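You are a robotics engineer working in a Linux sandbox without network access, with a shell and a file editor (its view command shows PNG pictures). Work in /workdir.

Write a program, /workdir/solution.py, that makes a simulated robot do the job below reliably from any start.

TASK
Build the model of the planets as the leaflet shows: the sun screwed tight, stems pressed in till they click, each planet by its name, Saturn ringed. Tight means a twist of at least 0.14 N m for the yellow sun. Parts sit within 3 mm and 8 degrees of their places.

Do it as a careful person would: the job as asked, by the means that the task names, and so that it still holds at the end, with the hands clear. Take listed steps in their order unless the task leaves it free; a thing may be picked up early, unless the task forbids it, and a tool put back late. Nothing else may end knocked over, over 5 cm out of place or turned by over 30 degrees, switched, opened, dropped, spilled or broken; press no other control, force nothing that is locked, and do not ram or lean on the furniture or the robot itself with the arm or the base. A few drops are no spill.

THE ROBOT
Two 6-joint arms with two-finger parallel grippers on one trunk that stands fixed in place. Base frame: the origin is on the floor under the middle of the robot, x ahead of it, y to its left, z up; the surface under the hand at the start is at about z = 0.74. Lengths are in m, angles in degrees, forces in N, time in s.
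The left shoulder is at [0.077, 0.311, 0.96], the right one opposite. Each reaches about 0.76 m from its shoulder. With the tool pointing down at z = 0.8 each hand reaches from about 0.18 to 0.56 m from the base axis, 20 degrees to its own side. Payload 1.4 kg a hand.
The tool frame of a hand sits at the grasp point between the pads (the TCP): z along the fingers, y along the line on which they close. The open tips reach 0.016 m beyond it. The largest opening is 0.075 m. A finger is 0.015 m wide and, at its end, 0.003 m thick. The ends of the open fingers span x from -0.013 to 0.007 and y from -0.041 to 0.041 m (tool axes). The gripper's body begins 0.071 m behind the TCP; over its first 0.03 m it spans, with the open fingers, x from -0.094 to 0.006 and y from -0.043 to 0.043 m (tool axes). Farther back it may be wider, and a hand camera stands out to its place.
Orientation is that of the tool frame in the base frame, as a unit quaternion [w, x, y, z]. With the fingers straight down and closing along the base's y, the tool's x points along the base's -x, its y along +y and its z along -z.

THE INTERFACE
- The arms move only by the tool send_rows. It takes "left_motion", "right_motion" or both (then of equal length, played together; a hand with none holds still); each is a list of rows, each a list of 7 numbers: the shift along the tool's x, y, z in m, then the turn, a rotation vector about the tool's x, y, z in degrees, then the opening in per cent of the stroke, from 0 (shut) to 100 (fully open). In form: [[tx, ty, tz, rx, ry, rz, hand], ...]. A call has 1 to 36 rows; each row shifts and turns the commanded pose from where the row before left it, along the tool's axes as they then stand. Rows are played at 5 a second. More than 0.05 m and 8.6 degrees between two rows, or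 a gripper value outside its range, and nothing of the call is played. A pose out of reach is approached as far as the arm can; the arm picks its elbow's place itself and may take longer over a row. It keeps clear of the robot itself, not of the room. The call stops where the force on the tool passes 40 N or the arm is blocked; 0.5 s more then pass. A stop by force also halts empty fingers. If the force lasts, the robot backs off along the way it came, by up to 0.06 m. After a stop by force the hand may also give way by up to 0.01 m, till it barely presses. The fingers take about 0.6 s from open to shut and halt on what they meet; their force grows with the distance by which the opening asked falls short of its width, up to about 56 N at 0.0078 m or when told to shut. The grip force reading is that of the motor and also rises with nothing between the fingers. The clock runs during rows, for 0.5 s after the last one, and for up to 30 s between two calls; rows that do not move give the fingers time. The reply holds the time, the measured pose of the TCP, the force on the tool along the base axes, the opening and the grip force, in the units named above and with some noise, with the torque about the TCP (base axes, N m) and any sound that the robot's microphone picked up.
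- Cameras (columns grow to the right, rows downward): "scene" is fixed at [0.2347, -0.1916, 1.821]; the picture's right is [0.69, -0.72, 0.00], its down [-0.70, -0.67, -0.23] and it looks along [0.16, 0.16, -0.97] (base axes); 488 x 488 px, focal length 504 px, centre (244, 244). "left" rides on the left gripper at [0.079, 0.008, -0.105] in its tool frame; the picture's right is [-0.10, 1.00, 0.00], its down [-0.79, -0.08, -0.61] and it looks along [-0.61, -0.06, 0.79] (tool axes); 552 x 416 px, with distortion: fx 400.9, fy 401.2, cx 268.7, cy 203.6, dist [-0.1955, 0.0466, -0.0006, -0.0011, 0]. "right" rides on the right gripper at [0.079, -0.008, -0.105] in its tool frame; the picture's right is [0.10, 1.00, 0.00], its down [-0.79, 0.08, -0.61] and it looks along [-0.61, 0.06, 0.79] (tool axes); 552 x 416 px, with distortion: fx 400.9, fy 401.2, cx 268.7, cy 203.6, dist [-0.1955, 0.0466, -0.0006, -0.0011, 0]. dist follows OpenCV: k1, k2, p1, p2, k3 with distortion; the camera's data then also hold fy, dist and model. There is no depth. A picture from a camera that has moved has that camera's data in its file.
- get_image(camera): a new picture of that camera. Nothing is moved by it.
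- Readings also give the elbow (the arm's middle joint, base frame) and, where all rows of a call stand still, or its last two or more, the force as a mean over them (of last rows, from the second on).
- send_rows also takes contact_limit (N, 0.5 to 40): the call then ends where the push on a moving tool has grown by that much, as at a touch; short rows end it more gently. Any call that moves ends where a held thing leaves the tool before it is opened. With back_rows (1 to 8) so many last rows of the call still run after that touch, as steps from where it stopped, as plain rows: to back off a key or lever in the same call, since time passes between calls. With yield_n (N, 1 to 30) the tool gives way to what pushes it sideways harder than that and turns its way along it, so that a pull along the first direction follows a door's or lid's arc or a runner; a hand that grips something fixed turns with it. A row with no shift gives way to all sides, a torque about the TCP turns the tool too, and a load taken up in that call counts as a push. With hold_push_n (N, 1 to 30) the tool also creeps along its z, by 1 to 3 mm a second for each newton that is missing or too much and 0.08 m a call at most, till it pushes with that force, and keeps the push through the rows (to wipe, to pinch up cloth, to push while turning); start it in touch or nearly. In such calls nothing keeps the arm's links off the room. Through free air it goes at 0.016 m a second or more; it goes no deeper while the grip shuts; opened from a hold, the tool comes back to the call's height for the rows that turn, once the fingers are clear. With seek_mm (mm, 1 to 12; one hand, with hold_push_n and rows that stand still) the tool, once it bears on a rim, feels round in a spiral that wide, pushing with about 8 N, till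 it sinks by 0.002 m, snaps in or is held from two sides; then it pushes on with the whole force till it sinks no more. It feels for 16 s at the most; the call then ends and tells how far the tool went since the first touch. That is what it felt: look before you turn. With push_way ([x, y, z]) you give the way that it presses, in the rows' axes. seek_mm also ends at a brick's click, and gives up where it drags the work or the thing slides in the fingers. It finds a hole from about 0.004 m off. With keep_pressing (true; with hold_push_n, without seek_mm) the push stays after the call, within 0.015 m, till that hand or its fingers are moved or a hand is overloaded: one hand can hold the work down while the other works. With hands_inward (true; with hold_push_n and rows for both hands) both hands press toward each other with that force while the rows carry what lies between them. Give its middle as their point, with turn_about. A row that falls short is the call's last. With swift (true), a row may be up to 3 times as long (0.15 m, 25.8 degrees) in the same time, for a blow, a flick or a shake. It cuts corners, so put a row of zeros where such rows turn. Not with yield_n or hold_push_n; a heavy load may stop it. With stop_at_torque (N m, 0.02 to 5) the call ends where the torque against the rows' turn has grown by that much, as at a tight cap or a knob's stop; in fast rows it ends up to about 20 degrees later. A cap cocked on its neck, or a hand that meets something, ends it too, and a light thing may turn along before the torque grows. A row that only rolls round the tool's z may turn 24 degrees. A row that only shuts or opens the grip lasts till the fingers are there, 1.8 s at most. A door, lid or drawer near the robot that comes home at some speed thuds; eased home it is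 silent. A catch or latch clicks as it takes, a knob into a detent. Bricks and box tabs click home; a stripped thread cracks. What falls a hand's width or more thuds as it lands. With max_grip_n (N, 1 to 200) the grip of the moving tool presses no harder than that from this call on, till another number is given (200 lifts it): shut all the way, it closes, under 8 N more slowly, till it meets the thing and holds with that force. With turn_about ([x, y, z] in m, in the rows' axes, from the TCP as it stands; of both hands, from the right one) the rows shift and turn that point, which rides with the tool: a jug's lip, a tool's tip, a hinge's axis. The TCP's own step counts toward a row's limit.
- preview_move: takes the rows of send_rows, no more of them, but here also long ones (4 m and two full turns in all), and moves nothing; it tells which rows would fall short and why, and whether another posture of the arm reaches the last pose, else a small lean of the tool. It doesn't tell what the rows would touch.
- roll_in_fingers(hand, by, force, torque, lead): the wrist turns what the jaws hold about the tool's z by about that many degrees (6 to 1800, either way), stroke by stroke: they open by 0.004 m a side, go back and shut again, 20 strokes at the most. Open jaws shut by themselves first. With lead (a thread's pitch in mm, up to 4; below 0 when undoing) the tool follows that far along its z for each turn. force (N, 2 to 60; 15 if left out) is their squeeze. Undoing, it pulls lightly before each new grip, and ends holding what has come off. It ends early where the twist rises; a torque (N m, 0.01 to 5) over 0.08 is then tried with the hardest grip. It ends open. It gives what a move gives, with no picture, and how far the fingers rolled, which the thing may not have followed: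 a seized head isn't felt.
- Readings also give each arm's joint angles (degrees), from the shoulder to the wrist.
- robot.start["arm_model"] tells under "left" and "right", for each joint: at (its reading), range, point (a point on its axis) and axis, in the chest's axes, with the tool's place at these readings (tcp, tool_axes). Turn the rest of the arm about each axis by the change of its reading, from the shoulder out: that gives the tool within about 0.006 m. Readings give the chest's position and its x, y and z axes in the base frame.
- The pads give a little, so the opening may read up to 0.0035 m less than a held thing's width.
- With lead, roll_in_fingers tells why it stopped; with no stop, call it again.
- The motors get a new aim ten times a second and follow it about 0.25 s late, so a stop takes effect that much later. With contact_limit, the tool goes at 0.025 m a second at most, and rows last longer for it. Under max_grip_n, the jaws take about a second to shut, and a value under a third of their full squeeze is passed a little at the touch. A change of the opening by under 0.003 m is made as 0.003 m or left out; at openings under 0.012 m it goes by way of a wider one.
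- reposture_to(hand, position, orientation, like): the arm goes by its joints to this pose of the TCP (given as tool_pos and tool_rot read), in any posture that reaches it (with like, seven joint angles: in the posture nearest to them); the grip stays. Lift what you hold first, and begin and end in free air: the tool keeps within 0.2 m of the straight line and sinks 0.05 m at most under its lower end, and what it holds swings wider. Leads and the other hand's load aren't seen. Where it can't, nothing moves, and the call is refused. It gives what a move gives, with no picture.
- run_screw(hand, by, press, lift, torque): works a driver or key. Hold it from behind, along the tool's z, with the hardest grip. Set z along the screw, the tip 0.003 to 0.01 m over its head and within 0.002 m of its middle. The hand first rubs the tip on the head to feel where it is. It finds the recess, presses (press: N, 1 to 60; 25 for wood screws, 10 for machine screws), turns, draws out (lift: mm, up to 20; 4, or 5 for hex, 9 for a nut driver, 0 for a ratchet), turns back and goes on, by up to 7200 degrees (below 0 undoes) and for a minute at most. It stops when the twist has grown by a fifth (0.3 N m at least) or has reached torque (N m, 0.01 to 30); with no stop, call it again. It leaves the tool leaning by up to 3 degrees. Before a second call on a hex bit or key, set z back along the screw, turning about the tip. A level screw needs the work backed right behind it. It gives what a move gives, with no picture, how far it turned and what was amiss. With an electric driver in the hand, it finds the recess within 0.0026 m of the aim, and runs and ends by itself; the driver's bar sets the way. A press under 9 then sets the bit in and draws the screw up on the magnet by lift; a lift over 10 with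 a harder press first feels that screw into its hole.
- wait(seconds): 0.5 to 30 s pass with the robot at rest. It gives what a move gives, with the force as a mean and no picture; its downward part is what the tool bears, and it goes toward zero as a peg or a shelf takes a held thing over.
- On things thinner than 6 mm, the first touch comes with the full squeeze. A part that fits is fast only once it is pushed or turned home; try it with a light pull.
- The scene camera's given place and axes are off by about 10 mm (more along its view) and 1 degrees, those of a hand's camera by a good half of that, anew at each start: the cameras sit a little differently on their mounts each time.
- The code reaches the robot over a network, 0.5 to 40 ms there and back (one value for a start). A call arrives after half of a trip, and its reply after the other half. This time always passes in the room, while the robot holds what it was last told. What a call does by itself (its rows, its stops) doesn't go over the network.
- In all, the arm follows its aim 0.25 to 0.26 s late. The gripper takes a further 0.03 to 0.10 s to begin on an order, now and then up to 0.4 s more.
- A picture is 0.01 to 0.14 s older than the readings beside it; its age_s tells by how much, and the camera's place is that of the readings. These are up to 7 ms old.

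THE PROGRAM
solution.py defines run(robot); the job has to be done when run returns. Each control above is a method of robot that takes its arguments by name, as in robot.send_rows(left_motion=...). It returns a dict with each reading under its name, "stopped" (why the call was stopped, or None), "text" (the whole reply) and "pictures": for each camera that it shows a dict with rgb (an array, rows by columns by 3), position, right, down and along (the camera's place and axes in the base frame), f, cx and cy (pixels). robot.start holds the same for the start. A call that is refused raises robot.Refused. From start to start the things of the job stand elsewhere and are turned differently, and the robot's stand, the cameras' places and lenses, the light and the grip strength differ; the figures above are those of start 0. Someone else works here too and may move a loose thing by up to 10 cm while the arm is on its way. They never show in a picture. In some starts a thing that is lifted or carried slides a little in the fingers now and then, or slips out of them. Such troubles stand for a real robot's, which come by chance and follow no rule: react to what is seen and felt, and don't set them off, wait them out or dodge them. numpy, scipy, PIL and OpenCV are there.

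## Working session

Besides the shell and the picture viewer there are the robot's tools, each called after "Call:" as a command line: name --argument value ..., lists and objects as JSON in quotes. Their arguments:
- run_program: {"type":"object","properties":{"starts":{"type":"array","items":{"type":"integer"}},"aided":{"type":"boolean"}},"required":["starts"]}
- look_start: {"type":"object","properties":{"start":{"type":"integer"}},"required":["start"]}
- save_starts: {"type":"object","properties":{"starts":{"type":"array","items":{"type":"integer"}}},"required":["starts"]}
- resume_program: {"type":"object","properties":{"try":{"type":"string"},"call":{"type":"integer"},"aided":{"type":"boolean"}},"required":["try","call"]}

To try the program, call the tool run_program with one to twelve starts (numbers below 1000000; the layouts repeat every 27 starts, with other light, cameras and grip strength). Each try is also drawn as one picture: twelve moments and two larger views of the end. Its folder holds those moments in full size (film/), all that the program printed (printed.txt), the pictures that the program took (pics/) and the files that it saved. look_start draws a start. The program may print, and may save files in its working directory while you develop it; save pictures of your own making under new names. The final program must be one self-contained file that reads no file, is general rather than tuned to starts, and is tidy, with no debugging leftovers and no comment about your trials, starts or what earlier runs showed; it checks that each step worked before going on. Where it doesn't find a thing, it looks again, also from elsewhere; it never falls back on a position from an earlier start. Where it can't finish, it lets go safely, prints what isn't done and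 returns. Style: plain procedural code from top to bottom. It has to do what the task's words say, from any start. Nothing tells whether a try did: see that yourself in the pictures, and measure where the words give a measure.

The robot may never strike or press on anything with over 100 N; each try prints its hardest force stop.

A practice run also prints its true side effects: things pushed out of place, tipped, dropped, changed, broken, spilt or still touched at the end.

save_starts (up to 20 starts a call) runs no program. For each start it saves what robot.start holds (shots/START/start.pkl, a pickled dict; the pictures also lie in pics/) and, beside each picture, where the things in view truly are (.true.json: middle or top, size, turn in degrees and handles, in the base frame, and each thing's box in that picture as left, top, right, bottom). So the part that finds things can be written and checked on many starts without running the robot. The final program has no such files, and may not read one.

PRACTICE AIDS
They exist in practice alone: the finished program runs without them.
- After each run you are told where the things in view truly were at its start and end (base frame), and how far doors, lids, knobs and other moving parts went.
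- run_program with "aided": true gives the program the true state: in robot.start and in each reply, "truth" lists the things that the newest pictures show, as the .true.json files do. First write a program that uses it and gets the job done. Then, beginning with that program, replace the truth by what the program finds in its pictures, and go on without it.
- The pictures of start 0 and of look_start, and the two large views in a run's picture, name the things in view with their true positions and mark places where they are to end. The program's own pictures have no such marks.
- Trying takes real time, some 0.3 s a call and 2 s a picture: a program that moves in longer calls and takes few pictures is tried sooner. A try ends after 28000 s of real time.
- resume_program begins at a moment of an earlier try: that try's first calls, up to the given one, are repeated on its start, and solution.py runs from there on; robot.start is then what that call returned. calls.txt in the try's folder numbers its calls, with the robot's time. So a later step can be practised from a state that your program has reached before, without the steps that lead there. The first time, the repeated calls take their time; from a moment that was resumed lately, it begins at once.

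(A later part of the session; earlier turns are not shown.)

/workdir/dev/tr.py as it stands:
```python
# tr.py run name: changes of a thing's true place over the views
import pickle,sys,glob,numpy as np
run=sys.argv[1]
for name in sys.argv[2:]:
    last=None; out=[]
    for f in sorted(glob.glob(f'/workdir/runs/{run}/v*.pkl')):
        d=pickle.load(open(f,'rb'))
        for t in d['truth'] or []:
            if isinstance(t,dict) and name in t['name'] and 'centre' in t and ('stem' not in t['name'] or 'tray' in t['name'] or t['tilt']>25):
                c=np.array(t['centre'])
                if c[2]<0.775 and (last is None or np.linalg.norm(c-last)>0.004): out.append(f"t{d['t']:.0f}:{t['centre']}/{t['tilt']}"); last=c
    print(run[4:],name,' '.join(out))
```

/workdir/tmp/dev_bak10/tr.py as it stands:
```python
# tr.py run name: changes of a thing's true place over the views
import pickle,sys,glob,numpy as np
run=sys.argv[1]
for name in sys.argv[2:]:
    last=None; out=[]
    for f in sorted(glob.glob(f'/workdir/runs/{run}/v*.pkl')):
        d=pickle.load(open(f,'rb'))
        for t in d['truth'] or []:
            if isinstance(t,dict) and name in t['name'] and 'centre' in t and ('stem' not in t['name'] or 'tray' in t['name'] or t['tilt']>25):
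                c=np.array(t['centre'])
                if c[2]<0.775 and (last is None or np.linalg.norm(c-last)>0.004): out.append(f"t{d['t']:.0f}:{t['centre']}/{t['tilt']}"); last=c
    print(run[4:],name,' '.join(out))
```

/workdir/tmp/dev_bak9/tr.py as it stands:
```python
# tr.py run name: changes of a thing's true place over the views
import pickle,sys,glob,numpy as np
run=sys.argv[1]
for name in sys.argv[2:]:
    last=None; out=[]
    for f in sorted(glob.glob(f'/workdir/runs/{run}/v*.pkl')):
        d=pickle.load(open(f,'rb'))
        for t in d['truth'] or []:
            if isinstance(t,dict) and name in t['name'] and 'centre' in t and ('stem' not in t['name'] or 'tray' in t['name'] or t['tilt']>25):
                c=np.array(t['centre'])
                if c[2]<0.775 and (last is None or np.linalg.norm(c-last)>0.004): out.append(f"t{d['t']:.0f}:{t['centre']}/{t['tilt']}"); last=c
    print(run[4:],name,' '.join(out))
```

```bash
cd /workdir/dev; cat m6_drag.py m6_lying.py
```

```text
# ------------------------------------------------- drawing the board into reach

TRAIL = 0.31


def board_points(posts, yaws, points):
    """Where these points of the board lie for each place of its post and each yaw."""
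    along, across = level(yaws)[..., None, :2], level(yaws + 90)[..., None, :2]
    return posts[..., None, :] + (points[:, :1] - POST[0]) * along + points[:, 1:2] * across


def awkwardness(posts, yaws):
    """How badly the holes and the post lie for the two hands."""
    spots = board_points(posts, yaws, np.array(list(HOLES.values()) + [POST[:2]]))
    left, right = [norm(spots - shoulder(hand)[:2]) for hand in HANDS]
    nearer = np.minimum(left, right)[..., -1:]
    excess = np.concatenate([left[..., :-1] - 0.51, right[..., :-1] - 0.52, 2 * (right[..., :-1] - 0.59),
                             3 * (left[..., -1:] - 0.53), 3 * (nearer - 0.445), 12 * (nearer - 0.463),
                             2 * (0.285 - spots[..., :-1, 0]), 2 * (0.24 - spots[..., -1:, 0]),
                             0.24 - left, 0.24 - right], -1)
    return 100 * norm(np.maximum(excess, 0))


def trailing_turn(strokes, yaws):
    """By how many degrees the board turns when its post is moved by this much."""
    return -np.degrees((strokes[..., :2] * level(yaws + 90)[..., :2]).sum(-1) / TRAIL)


def plan_drag(price):
    """The first stroke of the best way for the post, behind which the board trails;
    None where no way is worth this price a stroke."""
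    heights = ground()
    for part in S.parts:
        if part.state != 'placed':
            heights[cells_of(place(part.frame, part.shape.skin))] = CLUTTER_TOP
    free = np.float32(ndimage.distance_transform_edt(heights < TABLE + 0.002) * CELL)
    sides = np.linspace(-1, 1, 19)
    edge = BOARD_HALF * np.vstack([np.c_[sides, side + 0 * sides] for side in (-1, 1)]
                                  + [np.c_[side + 0 * sides, sides][2:-2:2] for side in (-1, 1)])
    strokes = np.vstack([length * level(np.arange(0, 360, 22.5)) for length in (0.045, 0.09)])
    posts, yaws = place(S.board, POST)[None, :2], np.array([bearing(S.board[:3, 0])])
    start_room = free[cells_of(board_points(posts, yaws, edge))].min()
    best, plan = awkwardness(posts, yaws)[0] - 1, None
    costs, firsts, visited = np.zeros(1), np.arange(len(strokes))[None], [-1]
    for _ in range(8):
        steps = np.tile(strokes[:, :2] / 3, (len(posts), 1))
        posts, yaws, costs = [np.repeat(column, len(strokes), 0) for column in (posts, yaws, costs + price)]
        for _ in range(3):
            posts, yaws = posts + steps, yaws + trailing_turn(steps, yaws)
            room = free[cells_of(board_points(posts, yaws, edge))].min(1)
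            costs += 60 * np.maximum(min(start_room + 0.005, 0.02) - room, 0) + 20 * (room < min(start_room, 0.006))
        costs += 20 * (posts[:, 0] < 0.235) + 20 * (norm(np.abs(posts) - shoulder('left')[:2]) > 0.6)
        totals, firsts = costs + awkwardness(posts, yaws), firsts.ravel()
        if totals.min() < best:
            best, plan = totals.min(), strokes[firsts[totals.argmin()]]
        order = np.argsort(costs)
        cells, index = np.unique((np.round(np.c_[posts / 0.025, yaws / 7]) @ [1e6, 1e3, 1])[order], return_index=True)
        kept = order[index][~np.isin(cells, visited) & (costs[order[index]] + price < best)]
        kept, visited = kept[np.argsort(totals[kept])[:1200]], np.r_[visited, cells]
        if not len(kept):
            break
        posts, yaws, costs, firsts = posts[kept], yaws[kept], costs[kept], np.repeat(firsts[kept], len(strokes))
    return plan


def trailing(stroke):
    """The motions of the board, one after the other, while its post is moved by this stroke."""
    post, yaw, turn = place(S.board, POST), bearing(S.board[:3, 0]), 0
    count = 1 + int(norm(stroke) / 0.008)
    for step in range(1, count + 1):
        turn += trailing_turn(stroke / count, yaw + turn)
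        yield shifted(turned(np.eye(4), np.radians(turn) * UP, post), stroke * step / count)


def drag_post(stroke):
    """Take the post, or the sun that is screwed to it, and move it by this stroke."""
    post, motions = S.placed['post'], list(trailing(stroke))
    handle, height, ahead, gaps = ((S.placed['sun'], 0, 0.004, (0.054, 0.072)) if 'sun' in S.placed
                                   else (post, 0.019, 0.011, (0.014, 0.04)))
    point, held, maps = place(handle.frame, height * UP), [PAD_MIDDLE, 0, ahead], room_maps(post, handle)
    plans = []
    for hand in HANDS:
        for tilt in range(0, 56, 5):
            tools = [tool for tool in all_round(hand, point, tilt, held)[6:-6]
                     if joint_room(hand, shifted(motions[-1] @ tool, 0.2 * stroke)) > 5
                     and clearances(motions[-1] @ tool, gaps[:1], maps)[0] > 0]
            cost, tool = best_pose(hand, tools, gaps, maps, point)
            plans.append((cost + 8 * (hand != S.hand), hand, tool))
    _, hand, tool = min(plans, key=lambda plan: plan[0])
    if tool is None:
        raise Failed('the board lies out of reach')
    use(hand)
    come_to(hand, handle, tool, gaps[1], 0.04)
    grip(hand, 0)
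    start = tool_now(hand)
    free = follow_on(hand, [read_pose(hand, motion @ start) for motion in [np.eye(4)] + motions])
    for _ in range(2):
        lag = (motions[-1] @ start - tool_now(hand))[:3, 3]
        free = free and nudge(hand, np.clip(lag, -0.02, 0.02), 0.008)
    relax(hand)
    set_board(flattened(tool_now(hand) @ inverse(start) @ S.board), None)
    grip(hand, gaps[1])
    rise(hand, 0.04)
    S.opening[hand] = STROKE
    chart(find_board(hand))


def bring_board_near():
    """Draw the board to where the hands reach its holes well. The sun, if it served as
    the handle, is then to be tightened again."""
    for count in range(15):
        stroke = None if 'loose sun' in S.placed else plan_drag(0.7 + 0.3 * max(count - 7, 0) + 6 * ('sun' in S.placed))
        if stroke is None:
            break
        drag_post(stroke)
    if count and 'sun' in S.placed:
        S.placed['loose sun'] = S.placed.pop('sun')
# --------------------------------------------------------------- a lying stem

SLANTS = (-36, -32)
SLANT_GRIP = 0.021


def tip_hold(tilt):
    """The point of the tool that holds the axis of a lying stem, with the fingertips just off the floor."""
    return np.array([PAD_MIDDLE + 0.00012 * tilt, 0, 0.0108 + 0.00007 * abs(tilt)])


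def slant_pick(hand, point, heading, maps):
    """The pose that takes a lying stem at this point of its axis, leaning toward its foot; or None."""
    tools = [tool_pose(point, heading, tilt, tip_hold(tilt)) for tilt in SLANTS]
    return next((tool for tool in tools if best_pose(hand, [tool], (0.012, 0.026), maps, point)[0] < np.inf), None)


def clear_spots(hand, near, maps):
    """Other places on the bare table; first those where a stem that lies across the arm's way
    can be taken from both ends with room to spare."""
    free = ndimage.distance_transform_edt(maps[0] < TABLE + 0.002) * CELL
    spots = [shoulder(hand) * [1, 1, 0] + reach * level(angle) + (TABLE + 0.006) * UP
             for reach in np.arange(0.22, 0.43, 0.02) for angle in range(-70, 71, 5)]
    spots = [spot for spot in spots if free[cells_of(spot)] > 0.04 and norm((spot - near)[:2]) > 0.03]
    spots.sort(key=lambda spot: 0.1 * norm(spot - near) - min(free[cells_of(spot)], 0.08))
    for spare, spot in product((0.02, 0.008, 0), spots):
        if all(slant_pick(hand, spot + spare * level(heading + aside), heading, maps) is not None
               for heading, aside in product(radial(hand, spot) + np.array([-90, 90]), (-35, 35))):
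            yield spot
    yield from spots


def put_down(hand, rolls):
    """Lay the held stem gently on a clear place of the table, leaning as it was taken."""
    part, now, maps = carry(hand), tool_now(hand), room_maps()
    middle = middle_of(part)
    leaning = turned(now, np.radians(tilt_of(now) - tilt_of(part.taken_with)) * now[:3, 1], middle)
    lowest = place(leaning, np.vstack([place(inverse(now) @ part.frame, part.shape.skin), FINGER]))[:, 2].min()
    for spot, roll in ((spot, roll) for spot in clear_spots(hand, middle, maps) for roll in rolls):
        tool = turned(leaning, np.radians(radial(hand, spot) + roll - heading_of(leaning)) * UP, middle)
        tool = shifted(tool, np.r_[(spot - middle)[:2], TABLE + 0.0005 - lowest])
        if reachable(hand, tool, 4) and clearances(tool, gaps_for(part), maps)[0] > -0.002:
            return release_at(hand, tool, [0])
    raise Failed('there is no clear place on the table')


def lying_grips(hand, stem):
    """The poses and widths with which to take a stem where it lies, the best first: across its body,
    across a pin, with the fingertips over a rim, or end to end. Beside a rim the hand keeps
    to one side, and at worst the slanted back of a finger may brush it."""
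    middle, maps, plans = middle_of(stem), room_maps(stem), []
    half, length = STEM_BODY[stem.kind] / 2, stem.shape.top - stem.shape.bottom
    ways = [(300 * abs(shift), 0, 0.012, shift, 0) for shift in (0, -0.006, 0.006, -0.012, 0.012)]
    ways += [(10, 0, 0.0055, half + 0.011, 0), (16, 0, 0.0055, -half - 0.016, 0)]
    ways += [(14, 0, 0.012, 0, 0.006)] * int(floor_at(middle) == TRAY_FLOOR)
    ways += [(30, 90, length, shift, 0) for shift in (0, 0.003) if length < STROKE - 0.01]
    for penalty, turn, width, shift, lift in ways:
        options = []
        for extra, aside, brush in ((0, 0, 0), (4, 0.003, 0), (4, -0.003, 0), (12, 0.003, 0.008), (12, -0.003, 0.008)):
            tools = [tool_pose(middle + shift * level(heading) + aside * level(heading + 90) + lift * UP,
                               heading, tilt, tip_hold(tilt))
                     for heading in bearing(stem.frame[:3, 2]) + turn + np.array([0, 180])
                     for tilt in range(-10, 31, 10) if abs(tilt * shift) < 0.13]
            cost, tool = best_pose(hand, tools, [width + 0.01 - brush, width - brush], maps, middle, liked_tilt=0)
            options.append((cost + penalty + extra, tool, width))
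        plans.append(min(options, key=lambda option: option[0]))
    return [plan[1:] for plan in sorted(plans, key=lambda plan: plan[0]) if plan[0] < np.inf]


def lay_out(hand, stem):
    """Move a lying stem to a clear place, across the arm's way."""
    grips = lying_grips(hand, stem)
    if not grips:
        raise Failed('the loose stem cannot be taken where it lies')
    tool, width = grips[S.setbacks % min(len(grips), 3)]
    take(hand, stem, tool, (width, width + 0.01), 20)
    across = np.copysign(90, wrap(heading_of(tool) - radial(hand, tool[:3, 3])))
    put_down(hand, [0] if width > 0.012 else [across, -across])
    forget(stem)
    return search(stem.kind)


def likelihood(views, stem):
    """Fit a lying stem to these views, and tell how well they show it, above all its pins."""
    for view in views:
        track(view, stem)
    fits = [refit(view, stem, spread_of(0.02, 0.001)) for view in views]
    return sum(fit.quality * fit.pin_quality for fit in fits if fit)


def examine(hand, stem):
    """Measure a lying stem from its sides. True if its pins, of which the foot is the longer, can be told apart."""
    middle, axis = middle_of(stem), stem.frame[:3, 2]
    guesses = [new_part(stem.kind, axis_pose(middle - STEM_BODY[stem.kind] / 2 * way, way), 0.05, 0.003)
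               for way in (axis, -axis)]
    S.opening[hand] = STROKE
    views = list(close_views(hand, middle, bearing(axis) + np.array([60, 90, 120, -120, -90, -60])))
    forget(stem)
    corner = new_part('rack hole', rack_hole(stem.kind, 0), 0.01, 0.003)
    for view in views:
        see_racks(view, corner)
    worths = [likelihood(views, guess) for guess in guesses]
    if max(worths) == 0:
        raise Failed('the loose stem is not where it was')
    vars(stem).update(vars(guesses[np.argmax(worths)]))
    if abs(lean_of(stem.frame) - 90) < 5:
        stem.frame = shifted(stem.frame, (floor_at(middle_of(stem)) + 0.006 - middle_of(stem)[2]) * UP)
    S.parts.append(stem)
    return min(worths) < 0.75 * max(worths)


def take_slanted(hand, stem, tool):
    """Take a stem from the table with the fingertips on it, which tells how the stem lies in the fingers."""
    take(hand, stem, shifted(tool, -0.0005 * UP), gaps_for(stem), 200)
    held, up = inverse(stem.carrier) @ stem.frame, stem.carrier[2, :3]
    lift = (FINGER @ up).min() + stem.shape.radius + 0.0005 - held[:3, 3] @ up
    stem.frame = stem.carrier @ axis_pose(held[:3, 3] + lift * up, unit(np.cross(up, [0, -1, 0])))
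    stem.doubt = spread_of(0.01, (0.0015, 0.0015, 0.0005))


def take_lying(hand, stem):
    """Take a lying stem with the fingers leaning far toward its foot."""
    for _ in range(3):
        if examine(hand, stem) and floor_at(middle_of(stem)) == TABLE and lean_of(stem.frame) < 93:
            point = place(stem.frame, SLANT_GRIP * UP)
            tool = slant_pick(hand, point, bearing(stem.frame[:3, 2]), room_maps(stem))
            if tool is not None:
                return take_slanted(hand, stem, tool)
        stem = lay_out(hand, stem)
    raise Failed('the loose stem could not be taken')


def empty_rack_hole(hand, kind, tilt, height):
    """The empty hole of this kind's rack that has the most room for a hand that leans so at this height."""
    maps, plans = room_maps(), []
    for index in range(len(RACK_HOLES) if S.tray is not None else 0):
        point = rack_hole(kind, index)[:3, 3]
        if vacant(point):
            tools = all_round(hand, point + height * UP, tilt, tip_hold(SLANTS[0]))
            plans.append((best_pose(hand, tools, (0.012, 0.026), maps, point)[0] + 3 * index, index))
    cost, index = min(plans, default=(np.inf, None))
    if cost == np.inf:
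        raise Failed('there is no free hole in the racks')
    return new_part('rack hole', rack_hole(kind, index), 0.01, 0.003)


def straighten(hand):
    """Turn the held stem upright about its foot: one that is let go aslant in a hole jumps out."""
    for _ in range(4):
        frame, command = carry(hand).frame, S.command[hand]
        if lean_of(frame) > 1:
            pivot = (command + frame - tool_now(hand))[:3, 3]
            follow(hand, [turned(command, np.cross(frame[:3, 2], UP), pivot)], 0.005, rest=1)


def put_in_rack(hand, hole):
    bring(hand, hole, 0)
    hole.doubt, hole.seen_from = spread_of(0.01, (0.005, 0.005, 0.003)), None
    insert(hand, hole, 0, 0.006)
    seat_part(hand, hole, 0, 0.009, [(5, 0), (5, 1.5), (7, 2), (9, 2)])
    straighten(hand)
    stem = let_go(hand)
    rise(hand, 0.035)
    stem.frame, stem.doubt, stem.state = axis_pose(hole.frame[:3, 3], UP), spread_of(0.03, 0.002), 'racked'


def stand_up(stem):
    """Stand a lying stem in its rack, from where it can be taken like the others."""
    hand = 'left'
    use(hand)
    hole = empty_rack_hole(hand, stem.kind, STEEPEST, SLANT_GRIP)
    views = close_views(hand, hole.frame[:3, 3], radial(hand, hole.frame[:3, 3]) + np.array([0, -45, 45]))
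    if not any(hole_is_empty(view, hole) for view in views):
        raise Failed('the rack is not where it was')
    take_lying(hand, stem)
    put_in_rack(hand, hole)
```

```bash
cd /workdir/dev; cat m7_build.py m8_begin.py
```

```text
# ------------------------------------------------------------------- building

def on_board(part):
    return floor_at(middle_of(part)) == BOARD_TOP


def next_part(kind):
    """The part of this kind that is to be built in next: first one that is in the way, last one that lies loose."""
    if still_needed(kind) > 0:
        with suppress(Failed):
            search(kind)
    parts = [part for part in S.parts if part.kind == kind and part.state in ('racked', 'loose')]
    if not parts:
        raise Failed(f'the {kind} part was not found')
    S.wanted = min(parts, key=lambda part: (not on_board(part), part.state == 'loose'))
    return S.wanted


def fetch(kind, target, seat_height):
    """Take a part of this kind and carry it to a place over its seat on `target`; returns the hand."""
    part = next_part(kind)
    if kind in STEM_BODY and part.state == 'loose' and on_board(part):
        use('left')
        lay_out('left', part)
        part = next_part(kind)
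    if kind in STEM_BODY and part.state == 'loose':
        stand_up(part)
        part = next_part(kind)
    hand, tool = plan_transfer(part, target.frame[:3, 3] + seat_height * UP, target)
    use(hand)
    take(hand, part, tool, gaps_for(part), 20 if kind == 'ring' else 200)
    watch(hand)
    bring(hand, target, seat_height)
    return hand


def shows(view, part):
    """Whether this view, which tells distances less well than directions, shows the part in its place."""
    doubt = 0.0015 if see_board(view) else 0.0035
    probe = new_part(part.kind, part.frame, 0.03, doubt, 'placed')
    if not track(view, probe):
        return False
    off, ray = (probe.frame - part.frame)[:3, 3], unit((part.frame - view.camera)[:3, 3])
    return norm(off - 0.65 * (off @ ray) * ray) < 2 * doubt and lean_of(probe.frame) < 7


def confirm(hand, name, views=()):
    """Check in these views, or else in new ones, that this part is in its place; forget it if it isn't."""
    part = S.placed[name]
    close = close_views(hand, middle_of(part), radial(hand, middle_of(part)) + np.array([0, 50, -50, 95, -95]))
    wide = views_of(hand, (middle_of(part) + S.board[:3, 3]) / 2, [(0, 10, 0.28), (60, 10, 0.28), (-60, 10, 0.28)])
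    if not any(shows(view, part) for view in chain(views, close, wide)):
        forget(S.placed.pop(name))
        raise Failed(f'{name} is not in its place')


def leave(hand, name, spot):
    """Let go of the held part at this spot of the board, lift the hand and check that the part stays."""
    S.placed[name] = pin(let_go(hand), spot)
    rise(hand, 0.035)
    confirm(hand, name, [look(hand)])


def set_stem(name, kind):
    target = pin(new_part('hole', np.eye(4)), hole(name))
    hand = fetch(kind, target, 0)
    insert(hand, target, 0, 0.0065)
    if not press_home(hand):
        raise Failed(f'the stem for {name} did not click')
    leave(hand, name + ' stem', hole(name))


def set_planet(name):
    stem = S.placed[name + ' stem']
    hand = fetch(name, stem, spot_of(name)[2])
    insert(hand, stem, stem.shape.top, 0.0055)
    seat_part(hand, stem, stem.shape.top, 0.0065, [(8, 0), (8, 2), (12, 0), (16, 0)])
    leave(hand, name, spot_of(name))


def set_ring():
    saturn = S.placed['Saturn']
    hand = fetch('ring', saturn, 0.002)
    hover(hand, saturn, 0.008)
    steer(hand, saturn, 0.006)
    seat_part(hand, saturn, 0, -0.0015, [(2.5, 0), (3, 1.5), (4, 2)])
    leave(hand, 'ring', spot_of('ring'))


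def set_sun():
    post = S.placed['post']
    hand = fetch('sun', post, SUN_LOOSE)
    insert(hand, post, post.shape.top, 0.003)
    seat_part(hand, post, post.shape.top, 0.0035, [(5, 0), (5, 2)])
    leave(hand, 'loose sun', spot_of('sun'))


# ----------------------------------------------------------- screwing the sun

def round_sun(hand, sun, roll):
    """The pose of the upright hand round the sun."""
    centre = sun.frame[:3, 3]
    return tool_pose(centre, radial(hand, centre) + roll, 0, (PAD_MIDDLE, 0, 0.004))


def free_rolls(hand, sun):
    """The rolls of the longest clockwise stroke that this hand can make round the sun."""
    rolls = np.arange(105, -106, -15)
    tools = [round_sun(hand, sun, roll) for roll in rolls]
    strokes, count = ndimage.label([reachable(hand, tool, 6) and not near_trunk(tool) for tool in tools])
    return max((rolls[strokes == stroke] for stroke in range(1, count + 1)), key=len, default=[])


def roll_round(hand, sun, first, last, rest=0):
    """Roll the hand about the sun's axis; returns the torque against a clockwise turn."""
    reads = [read_pose(hand, round_sun(hand, sun, roll)) for roll in np.linspace(first, last, 2 + int(abs(last - first) / 6.5))]
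    if not follow_on(hand, reads, rest) or np.degrees(norm(rotvec(inverse(reads[-1]) @ reading(hand)))) > 20:
        raise Failed('the hand was stopped at the sun')
    return S.reply[hand + '_ft_torque'][2]


def measure_sun(hand, sun):
    """Bring the sun's height on its post up to date from a new view."""
    view = look(hand)
    probe = new_part('sun', sun.frame, 0.01, 0.003, 'placed')
    before = sun.frame[:3, 3]
    if see_board(view) and track(view, probe):
        height = place(inverse(S.board), probe.frame[:3, 3])[2]
        pin(sun, POST + np.clip(height, SUN_TIGHT, SUN_LOOSE) * UP)
    if norm(sun.frame[:3, 3] - before) > 0.015:
        raise Failed('the sun is not where it was')


def take_sun(hand, sun, first, last, force):
    """Roll the open hand back from `first` to `last` and shut it on the sun, pressing a little."""
    roll_round(hand, sun, first, last, 1)
    measure_sun(hand, sun)
    settle(hand, round_sun(hand, sun, last), 0.0012)
    grip(hand, 0, force)
    if abs(gap_now(hand) - 2 * sun.shape.radius) > 0.005:
        raise Failed('the sun was missed')
    nudge(hand, -0.002 * UP)


def release_sun(hand):
    relax(hand)
    grip(hand, 0.072)


def turn_sun(hand, sun, first, last, step, limit):
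    """Turn the held sun step by step till the torque passes the limit. Returns the last roll and the torques."""
    roll, torques = first, []
    while abs(last - roll) > 0.5 and max(torques, default=0) < limit:
        start, roll = roll, roll + np.clip(last - roll, -step, step)
        torques.append(roll_round(hand, sun, start, roll, 2 * (step < 5)))
    release_sun(hand)
    return roll, torques


def screw_sun():
    """Run the sun down in a grip that slips at its seat, then tighten it to twice the torque asked."""
    fresh = 'loose sun' not in S.placed
    if fresh:
        set_sun()
    sun = S.placed['loose sun']
    hand = max(HANDS, key=lambda hand: min(joint_room(hand, round_sun(hand, sun, roll)) for roll in (-60, 0, 60)))
    rolls = free_rolls(hand, sun)
    if len(rolls) < 5:
        raise Failed('the sun lies out of reach')
    first, last = rolls[0], rolls[-1]
    use(hand)
    if not fresh:
        confirm(hand, 'loose sun')
    come_to(hand, sun, round_sun(hand, sun, first), 0.072, 0.05)
    pin(sun, sun.spot)
    roll, running = first, [0.07] * 3
    for _ in range(4800 // (first - last)):
        take_sun(hand, sun, roll, first, 8)
        free = np.median(running)
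        roll, torques = turn_sun(hand, sun, first, last, 30, free + 0.12)
        running += torques
        if torques[-1] < free + 0.12:
            continue
        start = max(roll, last + 55)
        take_sun(hand, sun, roll, start, 25)
        if sun.spot[2] > SUN_TIGHT + 0.003:
            roll = turn_sun(hand, sun, start, first, first - last, np.inf)[0]
            continue
        roll, torques = turn_sun(hand, sun, start, start - 45, 1.2, free + 0.28)
        if torques[-1] >= free + 0.28:
            rise(hand, 0.05)
            S.placed['sun'] = pin(S.placed.pop('loose sun'), POST + SUN_TIGHT * UP)
            return
    raise Failed('the sun did not come tight')


# -------------------------------------------------------------------- the job

PATIENCE = 6000


def begin(robot):
    S.robot, S.reply, S.heard = robot, robot.start, ''
    S.command = {hand: reading(hand) for hand in HANDS}
    S.opening = {hand: STROKE for hand in HANDS}
    S.held = {hand: None for hand in HANDS}
    S.errors = {hand: np.zeros(len(ERROR_SPREAD)) for hand in HANDS}
    S.mount, S.cast = {}, {}
    for hand in HANDS:
        picture = robot.start['pictures'][hand]
        u, _, v = np.linalg.svd(np.array([picture['right'], picture['down'], picture['along']]).T)
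        S.mount[hand] = inverse(reading(hand)) @ pose(u @ v, picture['position'])
    S.views, S.sightings, S.fingertips, S.epoch = [], [], {}, 0
    S.board, S.board_seen_from, S.tray = flat_pose(0.46, 0.07, 0), None, None
    S.placed = {'post': pin(new_part('post', np.eye(4)), POST)}
    S.parts, S.last_seen, S.wanted, S.setbacks, S.hand = [], {}, None, 0, 'left'


def survey_with(hand):
    """Views of the board and of this hand's half of the table. The first time, they calibrate the hand."""
    use(hand)
    S.opening[hand] = STROKE
    if hand in S.fingertips:
        S.views.append(find_board(hand))
    else:
        calibrate(hand)
    views = list(survey(hand))
    S.views += views
    if hand not in S.fingertips:
        S.fingertips[hand] = views[0], fingertip_pixels([view for view in S.views if view.hand == hand])
        fit_errors()
    return views


def take_stock():
    """Find the board and the parts that are not built in, and map the table."""
    for part in [part for part in S.parts if part.state != 'placed']:
        forget(part)
    S.bare, S.low, S.seen = np.zeros((3, *GRID.shape[:2]), bool)
    right, left = survey_with('right'), survey_with('left')
    S.parts = [pin(S.placed['post'], POST)] + [part for part in S.parts if part.kind != 'post']
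    close, kinds = find_tray(left), ['sun', 'ring', *ROWS, *HOLES]
    for kind in kinds:
        for _ in range(still_needed(kind)):
            if kind in HOLES:
                adopt(right, kind)
            elif kind in ROWS or not adopt(close, kind):
                adopt(close + left, kind)
    for view in S.views + close:
        chart(view)
    S.views.clear()
    for kind in kinds:
        with suppress(Failed):
            for _ in range(still_needed(kind)):
                search(kind)


def set_aside(hand):
    """Put what the hand holds where it can be taken again: a stem in its rack or on the table,
    anything else back where it was."""
    part = S.held[hand]
    if part.kind not in STEM_BODY:
        return release_at(hand, tool_over(hand, part.taken_at, heading_of(part.taken_with)), [0.01, 0])
    if lean_of(part.frame) < 20 and not slanted(part):
        try:
            tool = tool_now(hand)
            return put_in_rack(hand, empty_rack_hole(hand, part.kind, tilt_of(tool), (tool - part.frame)[2, 3]))
        except Failed:
            rise(hand, 0.04)
    put_down(hand, [0, 90, -90])


def free_hands():
    """Lift the hands clear, and empty them."""
    for hand in HANDS:
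        relax(hand)
        if S.held[hand] is not None and gap_now(hand) < 0.003:
            forget(let_go(hand))
        if S.held[hand] is None:
            grip(hand, max(S.opening[hand], gap_now(hand) + 0.012))
        rise(hand, 0.04 * (tool_now(hand)[2, 3] < 0.88))
        if S.held[hand] is not None:
            set_aside(hand)


def out_of_time():
    return S.reply['t'] > PATIENCE


def persist(step, *arguments):
    """Do a step. After a setback look anew, in turn for its part and at everything, and try again."""
    for attempt in range(8):
        try:
            if attempt:
                free_hands()
                if S.wanted is not None and S.wanted.state == 'loose':
                    forget(S.wanted)
                if attempt % 2 == 0 and step is not take_stock:
                    take_stock()
                    bring_board_near()
            step(*arguments)
            return True
        except (Failed, S.robot.Refused, ValueError) as setback:
            S.setbacks += 1
            print('Setback:', setback)
            if attempt and out_of_time():
                break
    return False


def steps():
    """The leaflet's steps in their order: what each one places, on what, and how."""
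    yield 'sun', 'post', screw_sun
    for kind, names in ROWS.items():
        for name in names:
            yield name + ' stem', 'post', set_stem, name, kind
    for name in ROWS['long']:
        yield name, name + ' stem', set_planet, name
    yield 'ring', 'Saturn', set_ring
    for name in ROWS['short']:
        yield name, name + ' stem', set_planet, name


def inspect():
    """Look the model over once more; parts that are not in their places are forgotten."""
    hand = 'right'
    use(hand)
    S.opening[hand] = STROKE
    views = list(views_of(hand, S.board[:3, 3], [(0, 15, 0.3), (45, 15, 0.28), (-45, 15, 0.28)]))
    for name in ('ring', *HOLES):
        if name in S.placed:
            confirm(hand, name, views)


def undone():
    return [name for name, *_ in steps() if name not in S.placed]


def leave_table():
    free_hands()
    for hand in HANDS:
        park(hand)


def run(robot):
    begin(robot)
    if persist(take_stock):
        persist(bring_board_near)
        for _ in range(2):
            for name, base, *step in steps():
                if name not in S.placed and base in S.placed and not out_of_time() and not persist(*step):
                    persist(free_hands)
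            persist(inspect)
            if not undone():
                break
    if not persist(leave_table):
        print('The hands could not be cleared.')
    print('Not done: ' + ', '.join(undone()) if undone() else 'The model is built.')
```

```bash
cd /workdir; cat dev/sum.sh dev/fl.sh dev/lg.sh; dev/sum.sh 056 | cut -c1-220 | head -60
```

```text
#!/bin/bash
# sum.sh runprefix: setbacks and slow steps
for r in /workdir/runs/$1*; do echo "== $(basename $r) $(tail -1 $r/printed.txt)"; grep -E "FAILED|GAVE UP|DONE|stop: [^N]|Setback: [^t]" $r/log.txt | awk '{ if ($3=="DONE") { if (($5>75 && $4!~/stock|sun|near/) || $5>400) print $1,$4,$5 } else print }' | cut -c1-${2:-150}; done
#!/bin/bash
# fl.sh run [before] [pattern] [width]: lines before each failure
grep -v -E "nudge|^checkp" /workdir/runs/$1/log.txt | grep -B${2:-3} "FAILED.*$3" | sed -e "s/{'max_grip_n': \([0-9]*\)} stop: None/grip\1/" -e 's/  */ /g' -e 's/ \[\]$//' | cut -c1-${4:-150}
#!/bin/bash
# lg.sh run t0 t1 [width]: log lines between two sim times
awk -v a=$2 -v b=$3 '{ if (match($0,/^\[[0-9]+/)) t=substr($0,2,RLENGTH-1)+0; if (t>=a && t<=b) print }' /workdir/runs/$1/log.txt | grep -v -E 'nudge|^checkpoint' | sed -e "s/{'max_grip_n': \([0-9]*\)} stop: None/grip\1/" -e 's/ \[\]$//' -e "s/\['hardest press.*//" -e 's/ lead \[.*//' | cut -c1-${4:-170}
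== 056_start186 The model is built.
[729 set_stem_Mars 92
[853 set_stem_Neptune 76
[1144 set_stem_Uranus 153
== 056_start194 The model is built.
[1102 set_stem_Uranus 199
== 056_start201 The model is built.
[355 c242] FAILED the fingers did not get down to the sun part take<take<fetch<set_sun<screw_sun
[1016 set_stem_Saturn 226
[1325 set_stem_Uranus 102
[1718 set_planet_Jupiter 80
== 056_start205 The model is built.
[705 screw_sun 437
[1221 set_stem_Uranus 169
[1568 c1210] FAILED the fingers did not get down to the Jupiter part take<take<fetch<set_planet<traced
== 056_start208 The model is built.
[919 c667] FAILED the loose stem is not where it was examine<take_lying<stand_up<fetch<set_stem
[1102 set_stem_Uranus 216
[1259 c938] FAILED the Neptune part is not where it was come_to<take<take<fetch<set_planet
[1331 set_planet_Neptune 78
== 056_start215 The model is built.
[812 set_stem_Saturn 81
[1064 c727] l {} stop: stopped in row 5 (left hand): the held thing left the tool; the commanded pose is now the measured one F [0.0, -0.2, -0.5] gap 
[1064 c727] FAILED the left arm did not get through: stopped in row 5 (left hand): the held thing left the tool; the commanded pose is now the measure
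[1181 set_stem_Uranus 156
```

```bash
cd /workdir; dev/lg.sh 056_start205 1540 1600 200 | head -70
```

```text
[1540 c1180] v271 Earth/held q0.97 s0.69 d[-0. 0. 0.] lean0.5 intool[-3.2 0.1 6.6] gap0.0245
[1540 c1180] v271 short/placed ok q0.65 s0.82 at[420.3 43.9 762. ] d[-0.1 -0.1 0.1] lean0.1 intool[12.4 -0.5 56.5]
[1542 c1183] push4/0 off [-0. -0.1 -7.6] lean0.3 F [-0.2, -0.1, 2.9] T [0.05, -0.05, -0.01]
[1542 c1184] v272 Earth/held q0.97 s0.69 d[-0. -0. -0.] lean0.3 intool[-3.2 0.1 6.6] gap0.0245
[1542 c1184] v272 short/placed ok q0.61 s0.41 at[419.4 44.1 761.8] d[ 0. -0.1 0.1] lean0.0 intool[ 8.2 0.7 46.6]
[1542 c1184] sunk? True [ 0.9 -0.3 -7.3] est [420.3 43.7 803.5] true ('blue planet', [0.422, 0.036, 0.804], 6)
[1542 c1184] IN Earth 11
[1544 c1185] push8/0 off [ 0.6 -0.7 -8. ] lean0.3 F [-1.8, -1.5, 8.7] T [0.0, -0.08, -0.04]
[1544 c1186] v273 Earth/held q0.97 s0.69 d[-0. -0. -0.] lean0.3 intool[-3.2 0.1 6.5] gap0.0245
[1544 c1186] v273 short/placed ok q0.68 s0.43 at[418.9 43.6 761.2] d[-0. -0.1 0. ] lean0.0 intool[ 8.3 0.8 46.5]
[1546 c1187] SEAT Earth [ 1.1 1. -6. ] ('blue planet', [0.422, 0.036, 0.804], 6)
[1547 c1188] r grip200 F [0.5, 1.0, 0.7] gap 0.0394 tool [417.  40.9 808.4] tilt15.5 cmd-read [-0.7 -0.8 -8.4]
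[1549 c1190] v274 Earth/placed ok q0.92 s1.00 at[419.3 44.9 803.9] d[-0.3 0.2 -0.1] lean0.0 intool[ 1.7 1. 32.1]
[1549 c1190] shows Earth 274 True
[1549 c1190] DONE set_planet_Earth 42 s, wall 1927
[1554 c1192] travel r [ 640.1 -161.6 819.7] head13 tilt35 room34
[1554 c1193] v275 Jupiter/loose ok q0.98 s1.00 at[ 647. -159. 770.] d[-2.3 0.9 -0.8] lean0.0 intool[23.8 0.8 47.6]
[1558 c1198] v276 Jupiter/loose ok q0.98 s1.00 at[ 647.3 -158.7 770.5] d[-0.6 0.2 -0.2] lean0.0 intool[ 4.8 0.3 20.5]
[1564 c1204] r grip200 F [-1.2, -1.0, -0.8] gap 0.0493 tool [ 641.5 -159.1 778.2] tilt34.8 cmd-read [-1.2 0.3 -3. ]
[1568 c1210] FAILED the fingers did not get down to the Jupiter part take<take<fetch<set_planet<traced
[1570 c1212] l grip200 F [0.8, 1.1, 0.8] gap 0.075 tool [268.3 457.9 950.2] tilt5.1 cmd-read [0.3 0.3 0.2]
[1573 c1215] r grip200 F [0.2, -0.1, -1.3] gap 0.0614 tool [ 641.1 -158.9 781.3] tilt35.0 cmd-read [-0.3 -1.2 -2. ]
[1581 c1220] travel r [ 639.8 -161.9 818.6] head13 tilt35 room34
[1581 c1221] v278 Jupiter/loose ok q1.00 s1.00 at[ 647.7 -158.3 770.1] d[-3.9 1.7 -1.2] lean0.0 intool[22.5 0.7 48.8]
[1583 c1224] v279 Jupiter/loose ok q0.98 s1.00 at[ 647.7 -158.7 770. ] d[ 0.1 -0.4 0. ] lean0.0 intool[ 7.5 -1.6 19.9]
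[1588 c1230] r grip200 F [0.3, 1.2, -0.9] gap 0.049 tool [ 642.1 -160.  773.2] tilt35.3 cmd-read [ 1.3 -0.  7. ]
[1593 c1235] r grip200 F [5.7, 1.5, 0.5] gap 0.0418 tool [ 641.3 -161.  770.6] tilt34.7 cmd-read [-1.3 0.7 0.3]
[1595 c1237] TOOK Jupiter right tilt35 room42
[1595 c1238] v280 Jupiter/held q0.92 s0.77 d[-0.  0.1 0.1] lean0.8 intool[-5.5 0.1 4.3] gap0.0418
[1600 c1239] travel r [309.7 22.6 925. ] head41 tilt0 room6
[1600 c1240] v281 Jupiter/held q0.97 s0.77 d[ 0.2 0. -0.1] lean34.1 intool[-5.3 0.2 4.2] gap0.0418
```

```bash
cd /workdir; ls runs/056_start205 | head -40; sed -n 1198,1212p runs/056_start205/calls.txt | cut -c1-420
```

```text
calls.txt
ck_bring_board_near.pkl
ck_inspect.pkl
ck_leave_table.pkl
ck_screw_sun.pkl
ck_set_planet_Earth.pkl
ck_set_planet_Jupiter.pkl
ck_set_planet_Mars.pkl
ck_set_planet_Mercury.pkl
ck_set_planet_Neptune.pkl
ck_set_planet_Saturn.pkl
ck_set_planet_Uranus.pkl
ck_set_planet_Venus.pkl
ck_set_ring.pkl
ck_set_stem_Earth.pkl
ck_set_stem_Jupiter.pkl
ck_set_stem_Mars.pkl
ck_set_stem_Mercury.pkl
ck_set_stem_Neptune.pkl
ck_set_stem_Saturn.pkl
ck_set_stem_Uranus.pkl
ck_set_stem_Venus.pkl
ck_take_stock.pkl
film
film.png
log.txt
pics
printed.txt
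solution.py
v001.pkl
v002.pkl
v003.pkl
v004.pkl
v005.pkl
v006.pkl
v007.pkl
v008.pkl
v009.pkl
v010.pkl
v011.pkl
1198 1558.0 s get_image
1199 1559.3 s send_rows
1200 1560.0 s send_rows
1201 1560.7 s send_rows
1202 1561.8 s send_rows
1203 1562.6 s send_rows
1204 1563.5 s send_rows
1205 1564.2 s send_rows
1206 1564.9 s send_rows
1207 1565.7 s send_rows
1208 1566.6 s send_rows
1209 1567.3 s send_rows
1210 1568.0 s send_rows
1211 1569.0 s send_rows
1212 1569.9 s send_rows
```

```bash
cd /workdir; dev/lg.sh 056_start201 335 375 200 | head -30; sed -n 230,243p runs/056_start201/calls.txt | cut -c1-300; python3 dev/tr.py 056_start194 "cream planet" | tail -3
```

```text
[336 c222] DRAG [-83.1 -34.4] got [-84.8 -30.4] turn plan 8.1 got 12.4 awk 1.7
[336 c222] DONE bring_board_near 201 s, wall 406
[341 c223] travel l [623.8 320.6 824.2] head2 tilt25 room28
[341 c224] v62 sun/loose ok q0.92 s1.00 at[629.1 322.8 773.4] d[-0.9 2. -1.6] lean0.0 intool[16.6 5.1 47.3]
[345 c229] v63 sun/loose ok q0.94 s1.00 at[628.9 323.4 773. ] d[0.3 0.6 0.3] lean0.0 intool[ 6.3 0.7 22.4]
[350 c235] l grip200 F [4.1, 0.4, 0.0] gap 0.0586 tool [622.9 323. 782.3] tilt24.5 cmd-read [ 1.1 -2. -0.7]
[355 c242] FAILED the fingers did not get down to the sun part take<take<fetch<set_sun<screw_sun
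[357 c244] l grip200 F [5.2, -1.4, -0.6] gap 0.0707 tool [621. 323.9 784.9] tilt24.8 cmd-read [ 1.3 -0.4 0.3]
[360 c247] r grip200 F [2.7, -1.7, 1.1] gap 0.0751 tool [ 265. -458.4 948.6] tilt6.0 cmd-read [ 2.5 -2.  0.4]
[367 c252] travel l [623.4 323.4 825.4] head2 tilt25 room30
[367 c253] v65 sun/loose ok q0.94 s1.00 at[628.3 322.9 773.3] d[ 0.1 -0.7 -0.7] lean0.0 intool[18.9 -1.4 53. ]
[369 c255] v66 sun/loose ok q0.94 s1.00 at[628.4 323.2 772.9] d[0. 0.3 0.4] lean0.0 intool[ 5.7 0.8 23.1]
[373 c260] l grip200 F [4.4, 0.3, -1.0] gap 0.0586 tool [622.6 323.4 773.1] tilt24.8 cmd-read [1.3 0.8 6.3]
230 345.9 s send_rows
231 346.6 s send_rows
232 347.3 s send_rows
233 348.0 s send_rows
234 348.8 s send_rows
235 349.9 s send_rows
236 350.6 s send_rows
237 351.3 s send_rows
238 352.0 s send_rows
239 352.7 s send_rows
240 353.4 s send_rows
241 354.1 s send_rows
242 354.9 s send_rows
243 355.8 s send_rows
start194 cream planet t8:[0.44, -0.12, 0.757]/0
```

```bash
cd /workdir; cat dev/tr.py; grep -E "Venus" runs/056_start194/log.txt | grep -E "SEAT|shows|sunk" | cut -c1-170; python3 dev/tr.py 056_start208 "purple planet" | tail -3 | cut -c1-400; dev/lg.sh 056_start208 895 925 170 | head -20;  dev/lg.sh 056_start208 1250 1290 170 | head -14
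```

```text
# tr.py run name: changes of a thing's true place over the views
import pickle,sys,glob,numpy as np
run=sys.argv[1]
for name in sys.argv[2:]:
    last=None; out=[]
    for f in sorted(glob.glob(f'/workdir/runs/{run}/v*.pkl')):
        d=pickle.load(open(f,'rb'))
        for t in d['truth'] or []:
            if isinstance(t,dict) and name in t['name'] and 'centre' in t and ('stem' not in t['name'] or 'tray' in t['name'] or t['tilt']>25):
                c=np.array(t['centre'])
                if c[2]<0.775 and (last is None or np.linalg.norm(c-last)>0.004): out.append(f"t{d['t']:.0f}:{t['centre']}/{t['tilt']}"); last=c
    print(run[4:],name,' '.join(out))
[1152 c846] SEAT Venus [ 1.  2.4 -5.8] ('cream planet', [0.375, 0.176, 0.833], 0)
[1156 c849] shows Venus 197 True
[1529 c1195] shows Venus 297 True
start208 purple planet t8:[0.569, -0.171, 0.759]/0
[899 c657] travel l [285.6 291. 788.3] head-107 tilt0 room23
[903 c659] travel l [285.1 291. 788.3] head-77 tilt0 room36
[911 c661] travel l [284.6 289.3 788.3] head43 tilt0 room40
[914 c663] travel l [285. 289. 788.3] head73 tilt0 room36
[919 c666] travel l [285.6 289. 788.3] head103 tilt0 room24
[919 c667] v148 racks False [437.6 309.1 757. ] d [0. 0. 0.]
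[919 c667] v149 racks False [437.6 309.1 757. ] d [0. 0. 0.]
[919 c667] v150 racks False [437.6 309.1 757. ] d [0. 0. 0.]
[919 c667] v151 racks True [435.8 312. 756.6] d [-1.8 2.9 -0.4]
[919 c667] v152 racks False [435.8 312. 756.6] d [0. 0. 0.]
[919 c667] v148 short/loose FAIL q0.00 s1.00 at[299.6 285.7 753.3] d[0. 0. 0.] lean84.4 intool[-2.2 11.7 34.1]
[919 c667] v149 short/loose FAIL q0.00 s1.00 at[299.6 285.7 753.3] d[0. 0. 0.] lean84.4 intool[-8. 10.2 35.3]
[919 c667] v150 short/loose FAIL q0.00 s1.00 at[299.6 285.7 753.3] d[0. 0. 0.] lean84.4 intool[ -6.7 -11.  36.3]
[919 c667] v151 short/loose FAIL q0.00 s1.00 at[299.6 285.7 753.3] d[0. 0. 0.] lean84.4 intool[ 1.5 -14.6 36.1]
[919 c667] v152 short/loose FAIL q0.00 s1.00 at[299.6 285.7 753.3] d[0. 0. 0.] lean84.4 intool[ 6. -15.6 32.7]
[919 c667] v148 short/loose FAIL q0.00 s1.00 at[271. 294.3 756.2] d[0. 0. 0.] lean95.6 intool[ -2. -18.2 30.9]
[919 c667] v149 short/loose FAIL q0.00 s1.00 at[271. 294.3 756.2] d[0. 0. 0.] lean95.6 intool[ 6.9 -15.7 32.3]
[919 c667] v150 short/loose FAIL q0.00 s1.00 at[271. 294.3 756.2] d[0. 0. 0.] lean95.6 intool[ 8.2 14.8 33.2]
[919 c667] v151 short/loose FAIL q0.00 s1.00 at[271. 294.3 756.2] d[0. 0. 0.] lean95.6 intool[ 1.6 15.3 33. ]
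[919 c667] v152 short/loose FAIL q0.00 s1.00 at[271. 294.3 756.2] d[0. 0. 0.] lean95.6 intool[-8.9 10.3 29.9]
[1250 c932] SEAT Saturn [ 2.3 0. -6.6] ('beige planet', [0.335, 0.066, 0.839], 1)
[1252 c933] r grip200 F [-0.4, -1.8, 1.0] gap 0.0549 tool [318.6 46.8 837. ] tilt25.9 cmd-read [-2.7 0.6 -6.2]
[1253 c935] v226 Saturn/placed ok q0.78 s1.00 at[322.4 50.7 837.3] d[0.5 0.6 0.2] lean3.2 intool[ 5.5 -0.5 27.4]
[1253 c935] shows Saturn 226 True
[1253 c935] DONE set_planet_Saturn 46 s, wall 1527
[1259 c937] travel r [ 538.5 -198.2 812.5] head72 tilt15 room38
[1259 c938] v227 Neptune/loose FAIL q0.35 s1.00 at[ 539.8 -193.9 759. ] d[0. 0. 0.] lean0.0 intool[11.8 -0.7 53. ]
[1259 c938] FAILED the Neptune part is not where it was come_to<take<take<fetch<set_planet
[1262 c940] l grip200 F [-2.0, -0.2, -0.6] gap 0.0378 tool [274.8 455. 954.1] tilt5.9 cmd-read [-2.2 1.8 -1.4]
[1265 c943] r grip200 F [1.7, 0.2, 0.1] gap 0.056 tool [ 536.7 -193.6 811.8] tilt15.5 cmd-read [ 0. -3.2 -0.9]
[1276 c948] travel r [ 551.3 -201.7 812.9] head62 tilt15 room35
[1276 c949] v229 Neptune/loose ok q1.00 s1.00 at[ 558.4 -197.8 762.6] d[-3.1 -4.4 -2.5] lean0.0 intool[ 4.5 -5.6 50.2]
[1279 c952] v230 Neptune/loose ok q0.98 s1.00 at[ 557.7 -196.9 763.8] d[-0.8 1.1 -1.1] lean0.0 intool[ 2.3 0.5 22.1]
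[1282 c955] r grip200 F [-4.3, -0.8, 0.7] gap 0.035 tool [ 555.8 -200.7 766.9] tilt14.9 cmd-read [0.2 1.2 1.5]
```

```bash
cd /workdir; dev/lg.sh 056_start201 790 1016 150 | grep -E "sunk|push4|TOOK|IN " | head -60
```

```text
[808 c582] TOOK long left tilt15 room47
[828 c602] push4/0 off [-0.8 1.4 -3.1] lean0.1 F [1.4, -2.9, 6.4] T [0.06, 0.11, 0.02]
[836 c605] push4/0 off [-0.9 0.5 -3.3] lean0.4 F [-1.0, 1.8, 6.3] T [0.0, -0.03, -0.02]
[841 c608] sunk? False [-0. -0.3 -2.3] est [393.1 -52.7 798.5] true ('long gold stem', [0.4, -0.049, 0.8], 1)
[859 c631] push4/0 off [-1.2 2.6 -2.9] lean0.2 F [1.3, -2.3, 4.9] T [0.04, 0.12, 0.0]
[866 c634] sunk? False [-0.8 2.1 -2.4] est [394. -49.4 799.6] true ('long gold stem', [0.4, -0.047, 0.8], 1)
[882 c653] push4/0 off [-1.1 -0.8 -3.3] lean0.1 F [2.6, -2.3, 5.0] T [-0.03, 0.04, 0.01]
[890 c656] push4/0 off [-0.6 0. -3.2] lean0.4 F [2.1, -1.9, 6.6] T [0.08, 0.11, -0.01]
[895 c659] sunk? False [-0.6 -0.7 -2.4] est [393.6 -52.4 798.8] true ('long gold stem', [0.4, -0.05, 0.8], 2)
[911 c678] push4/0 off [-2.7 2. -3.5] lean0.8 F [-3.0, 2.0, 2.2] T [0.0, -0.09, 0.01]
[919 c681] push4/0 off [-3.4 1.1 -3.6] lean0.8 F [1.7, -1.0, 5.7] T [0.09, 0.14, -0.01]
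[924 c684] sunk? False [-2.  1.5 -2.4] est [392. -50.3 798.8] true ('long gold stem', [0.399, -0.047, 0.8], 1)
[942 c707] push4/0 off [-0.6 1.2 -3.4] lean0.3 F [-2.3, 1.9, 1.9] T [-0.05, -0.06, 0.01]
[950 c710] push4/0 off [-1.4 0.7 -3.6] lean0.6 F [-1.4, 0.0, 5.0] T [-0.04, -0.04, 0.0]
[955 c713] sunk? False [-0.1 0.9 -2.5] est [393.1 -51.1 798.4] true ('long gold stem', [0.4, -0.048, 0.8], 2)
[974 c737] push4/0 off [-4.9 1. -3.7] lean0.3 F [-5.8, 6.2, 2.4] T [-0.01, -0.06, 0.0]
[982 c740] push4/0 off [-0. -1.2 -3.7] lean0.6 F [-2.6, 3.4, 3.2] T [-0.05, -0.03, 0.05]
[987 c743] sunk? False [-0. -2.2 -2.5] est [393.8 -54.3 798.8] true ('long gold stem', [0.4, -0.051, 0.8], 1)
[1004 c763] push4/0 off [ 0.3 -0.4 -11. ] lean0.4 F [-0.4, -0.7, 1.1] T [0.01, -0.01, 0.04]
[1004 c764] sunk? True [ 1.4 -1.1 -10.5] est [395.3 -52.8 791.4] true ('long gold stem', [0.402, -0.05, 0.792], 1)
[1004 c764] IN long 187
[1005 c765] push4/0 off [ 1.8 -1.5 -11.6] lean0.5 F [2.5, -1.8, 5.8] T [0.1, 0.08, -0.01]
```

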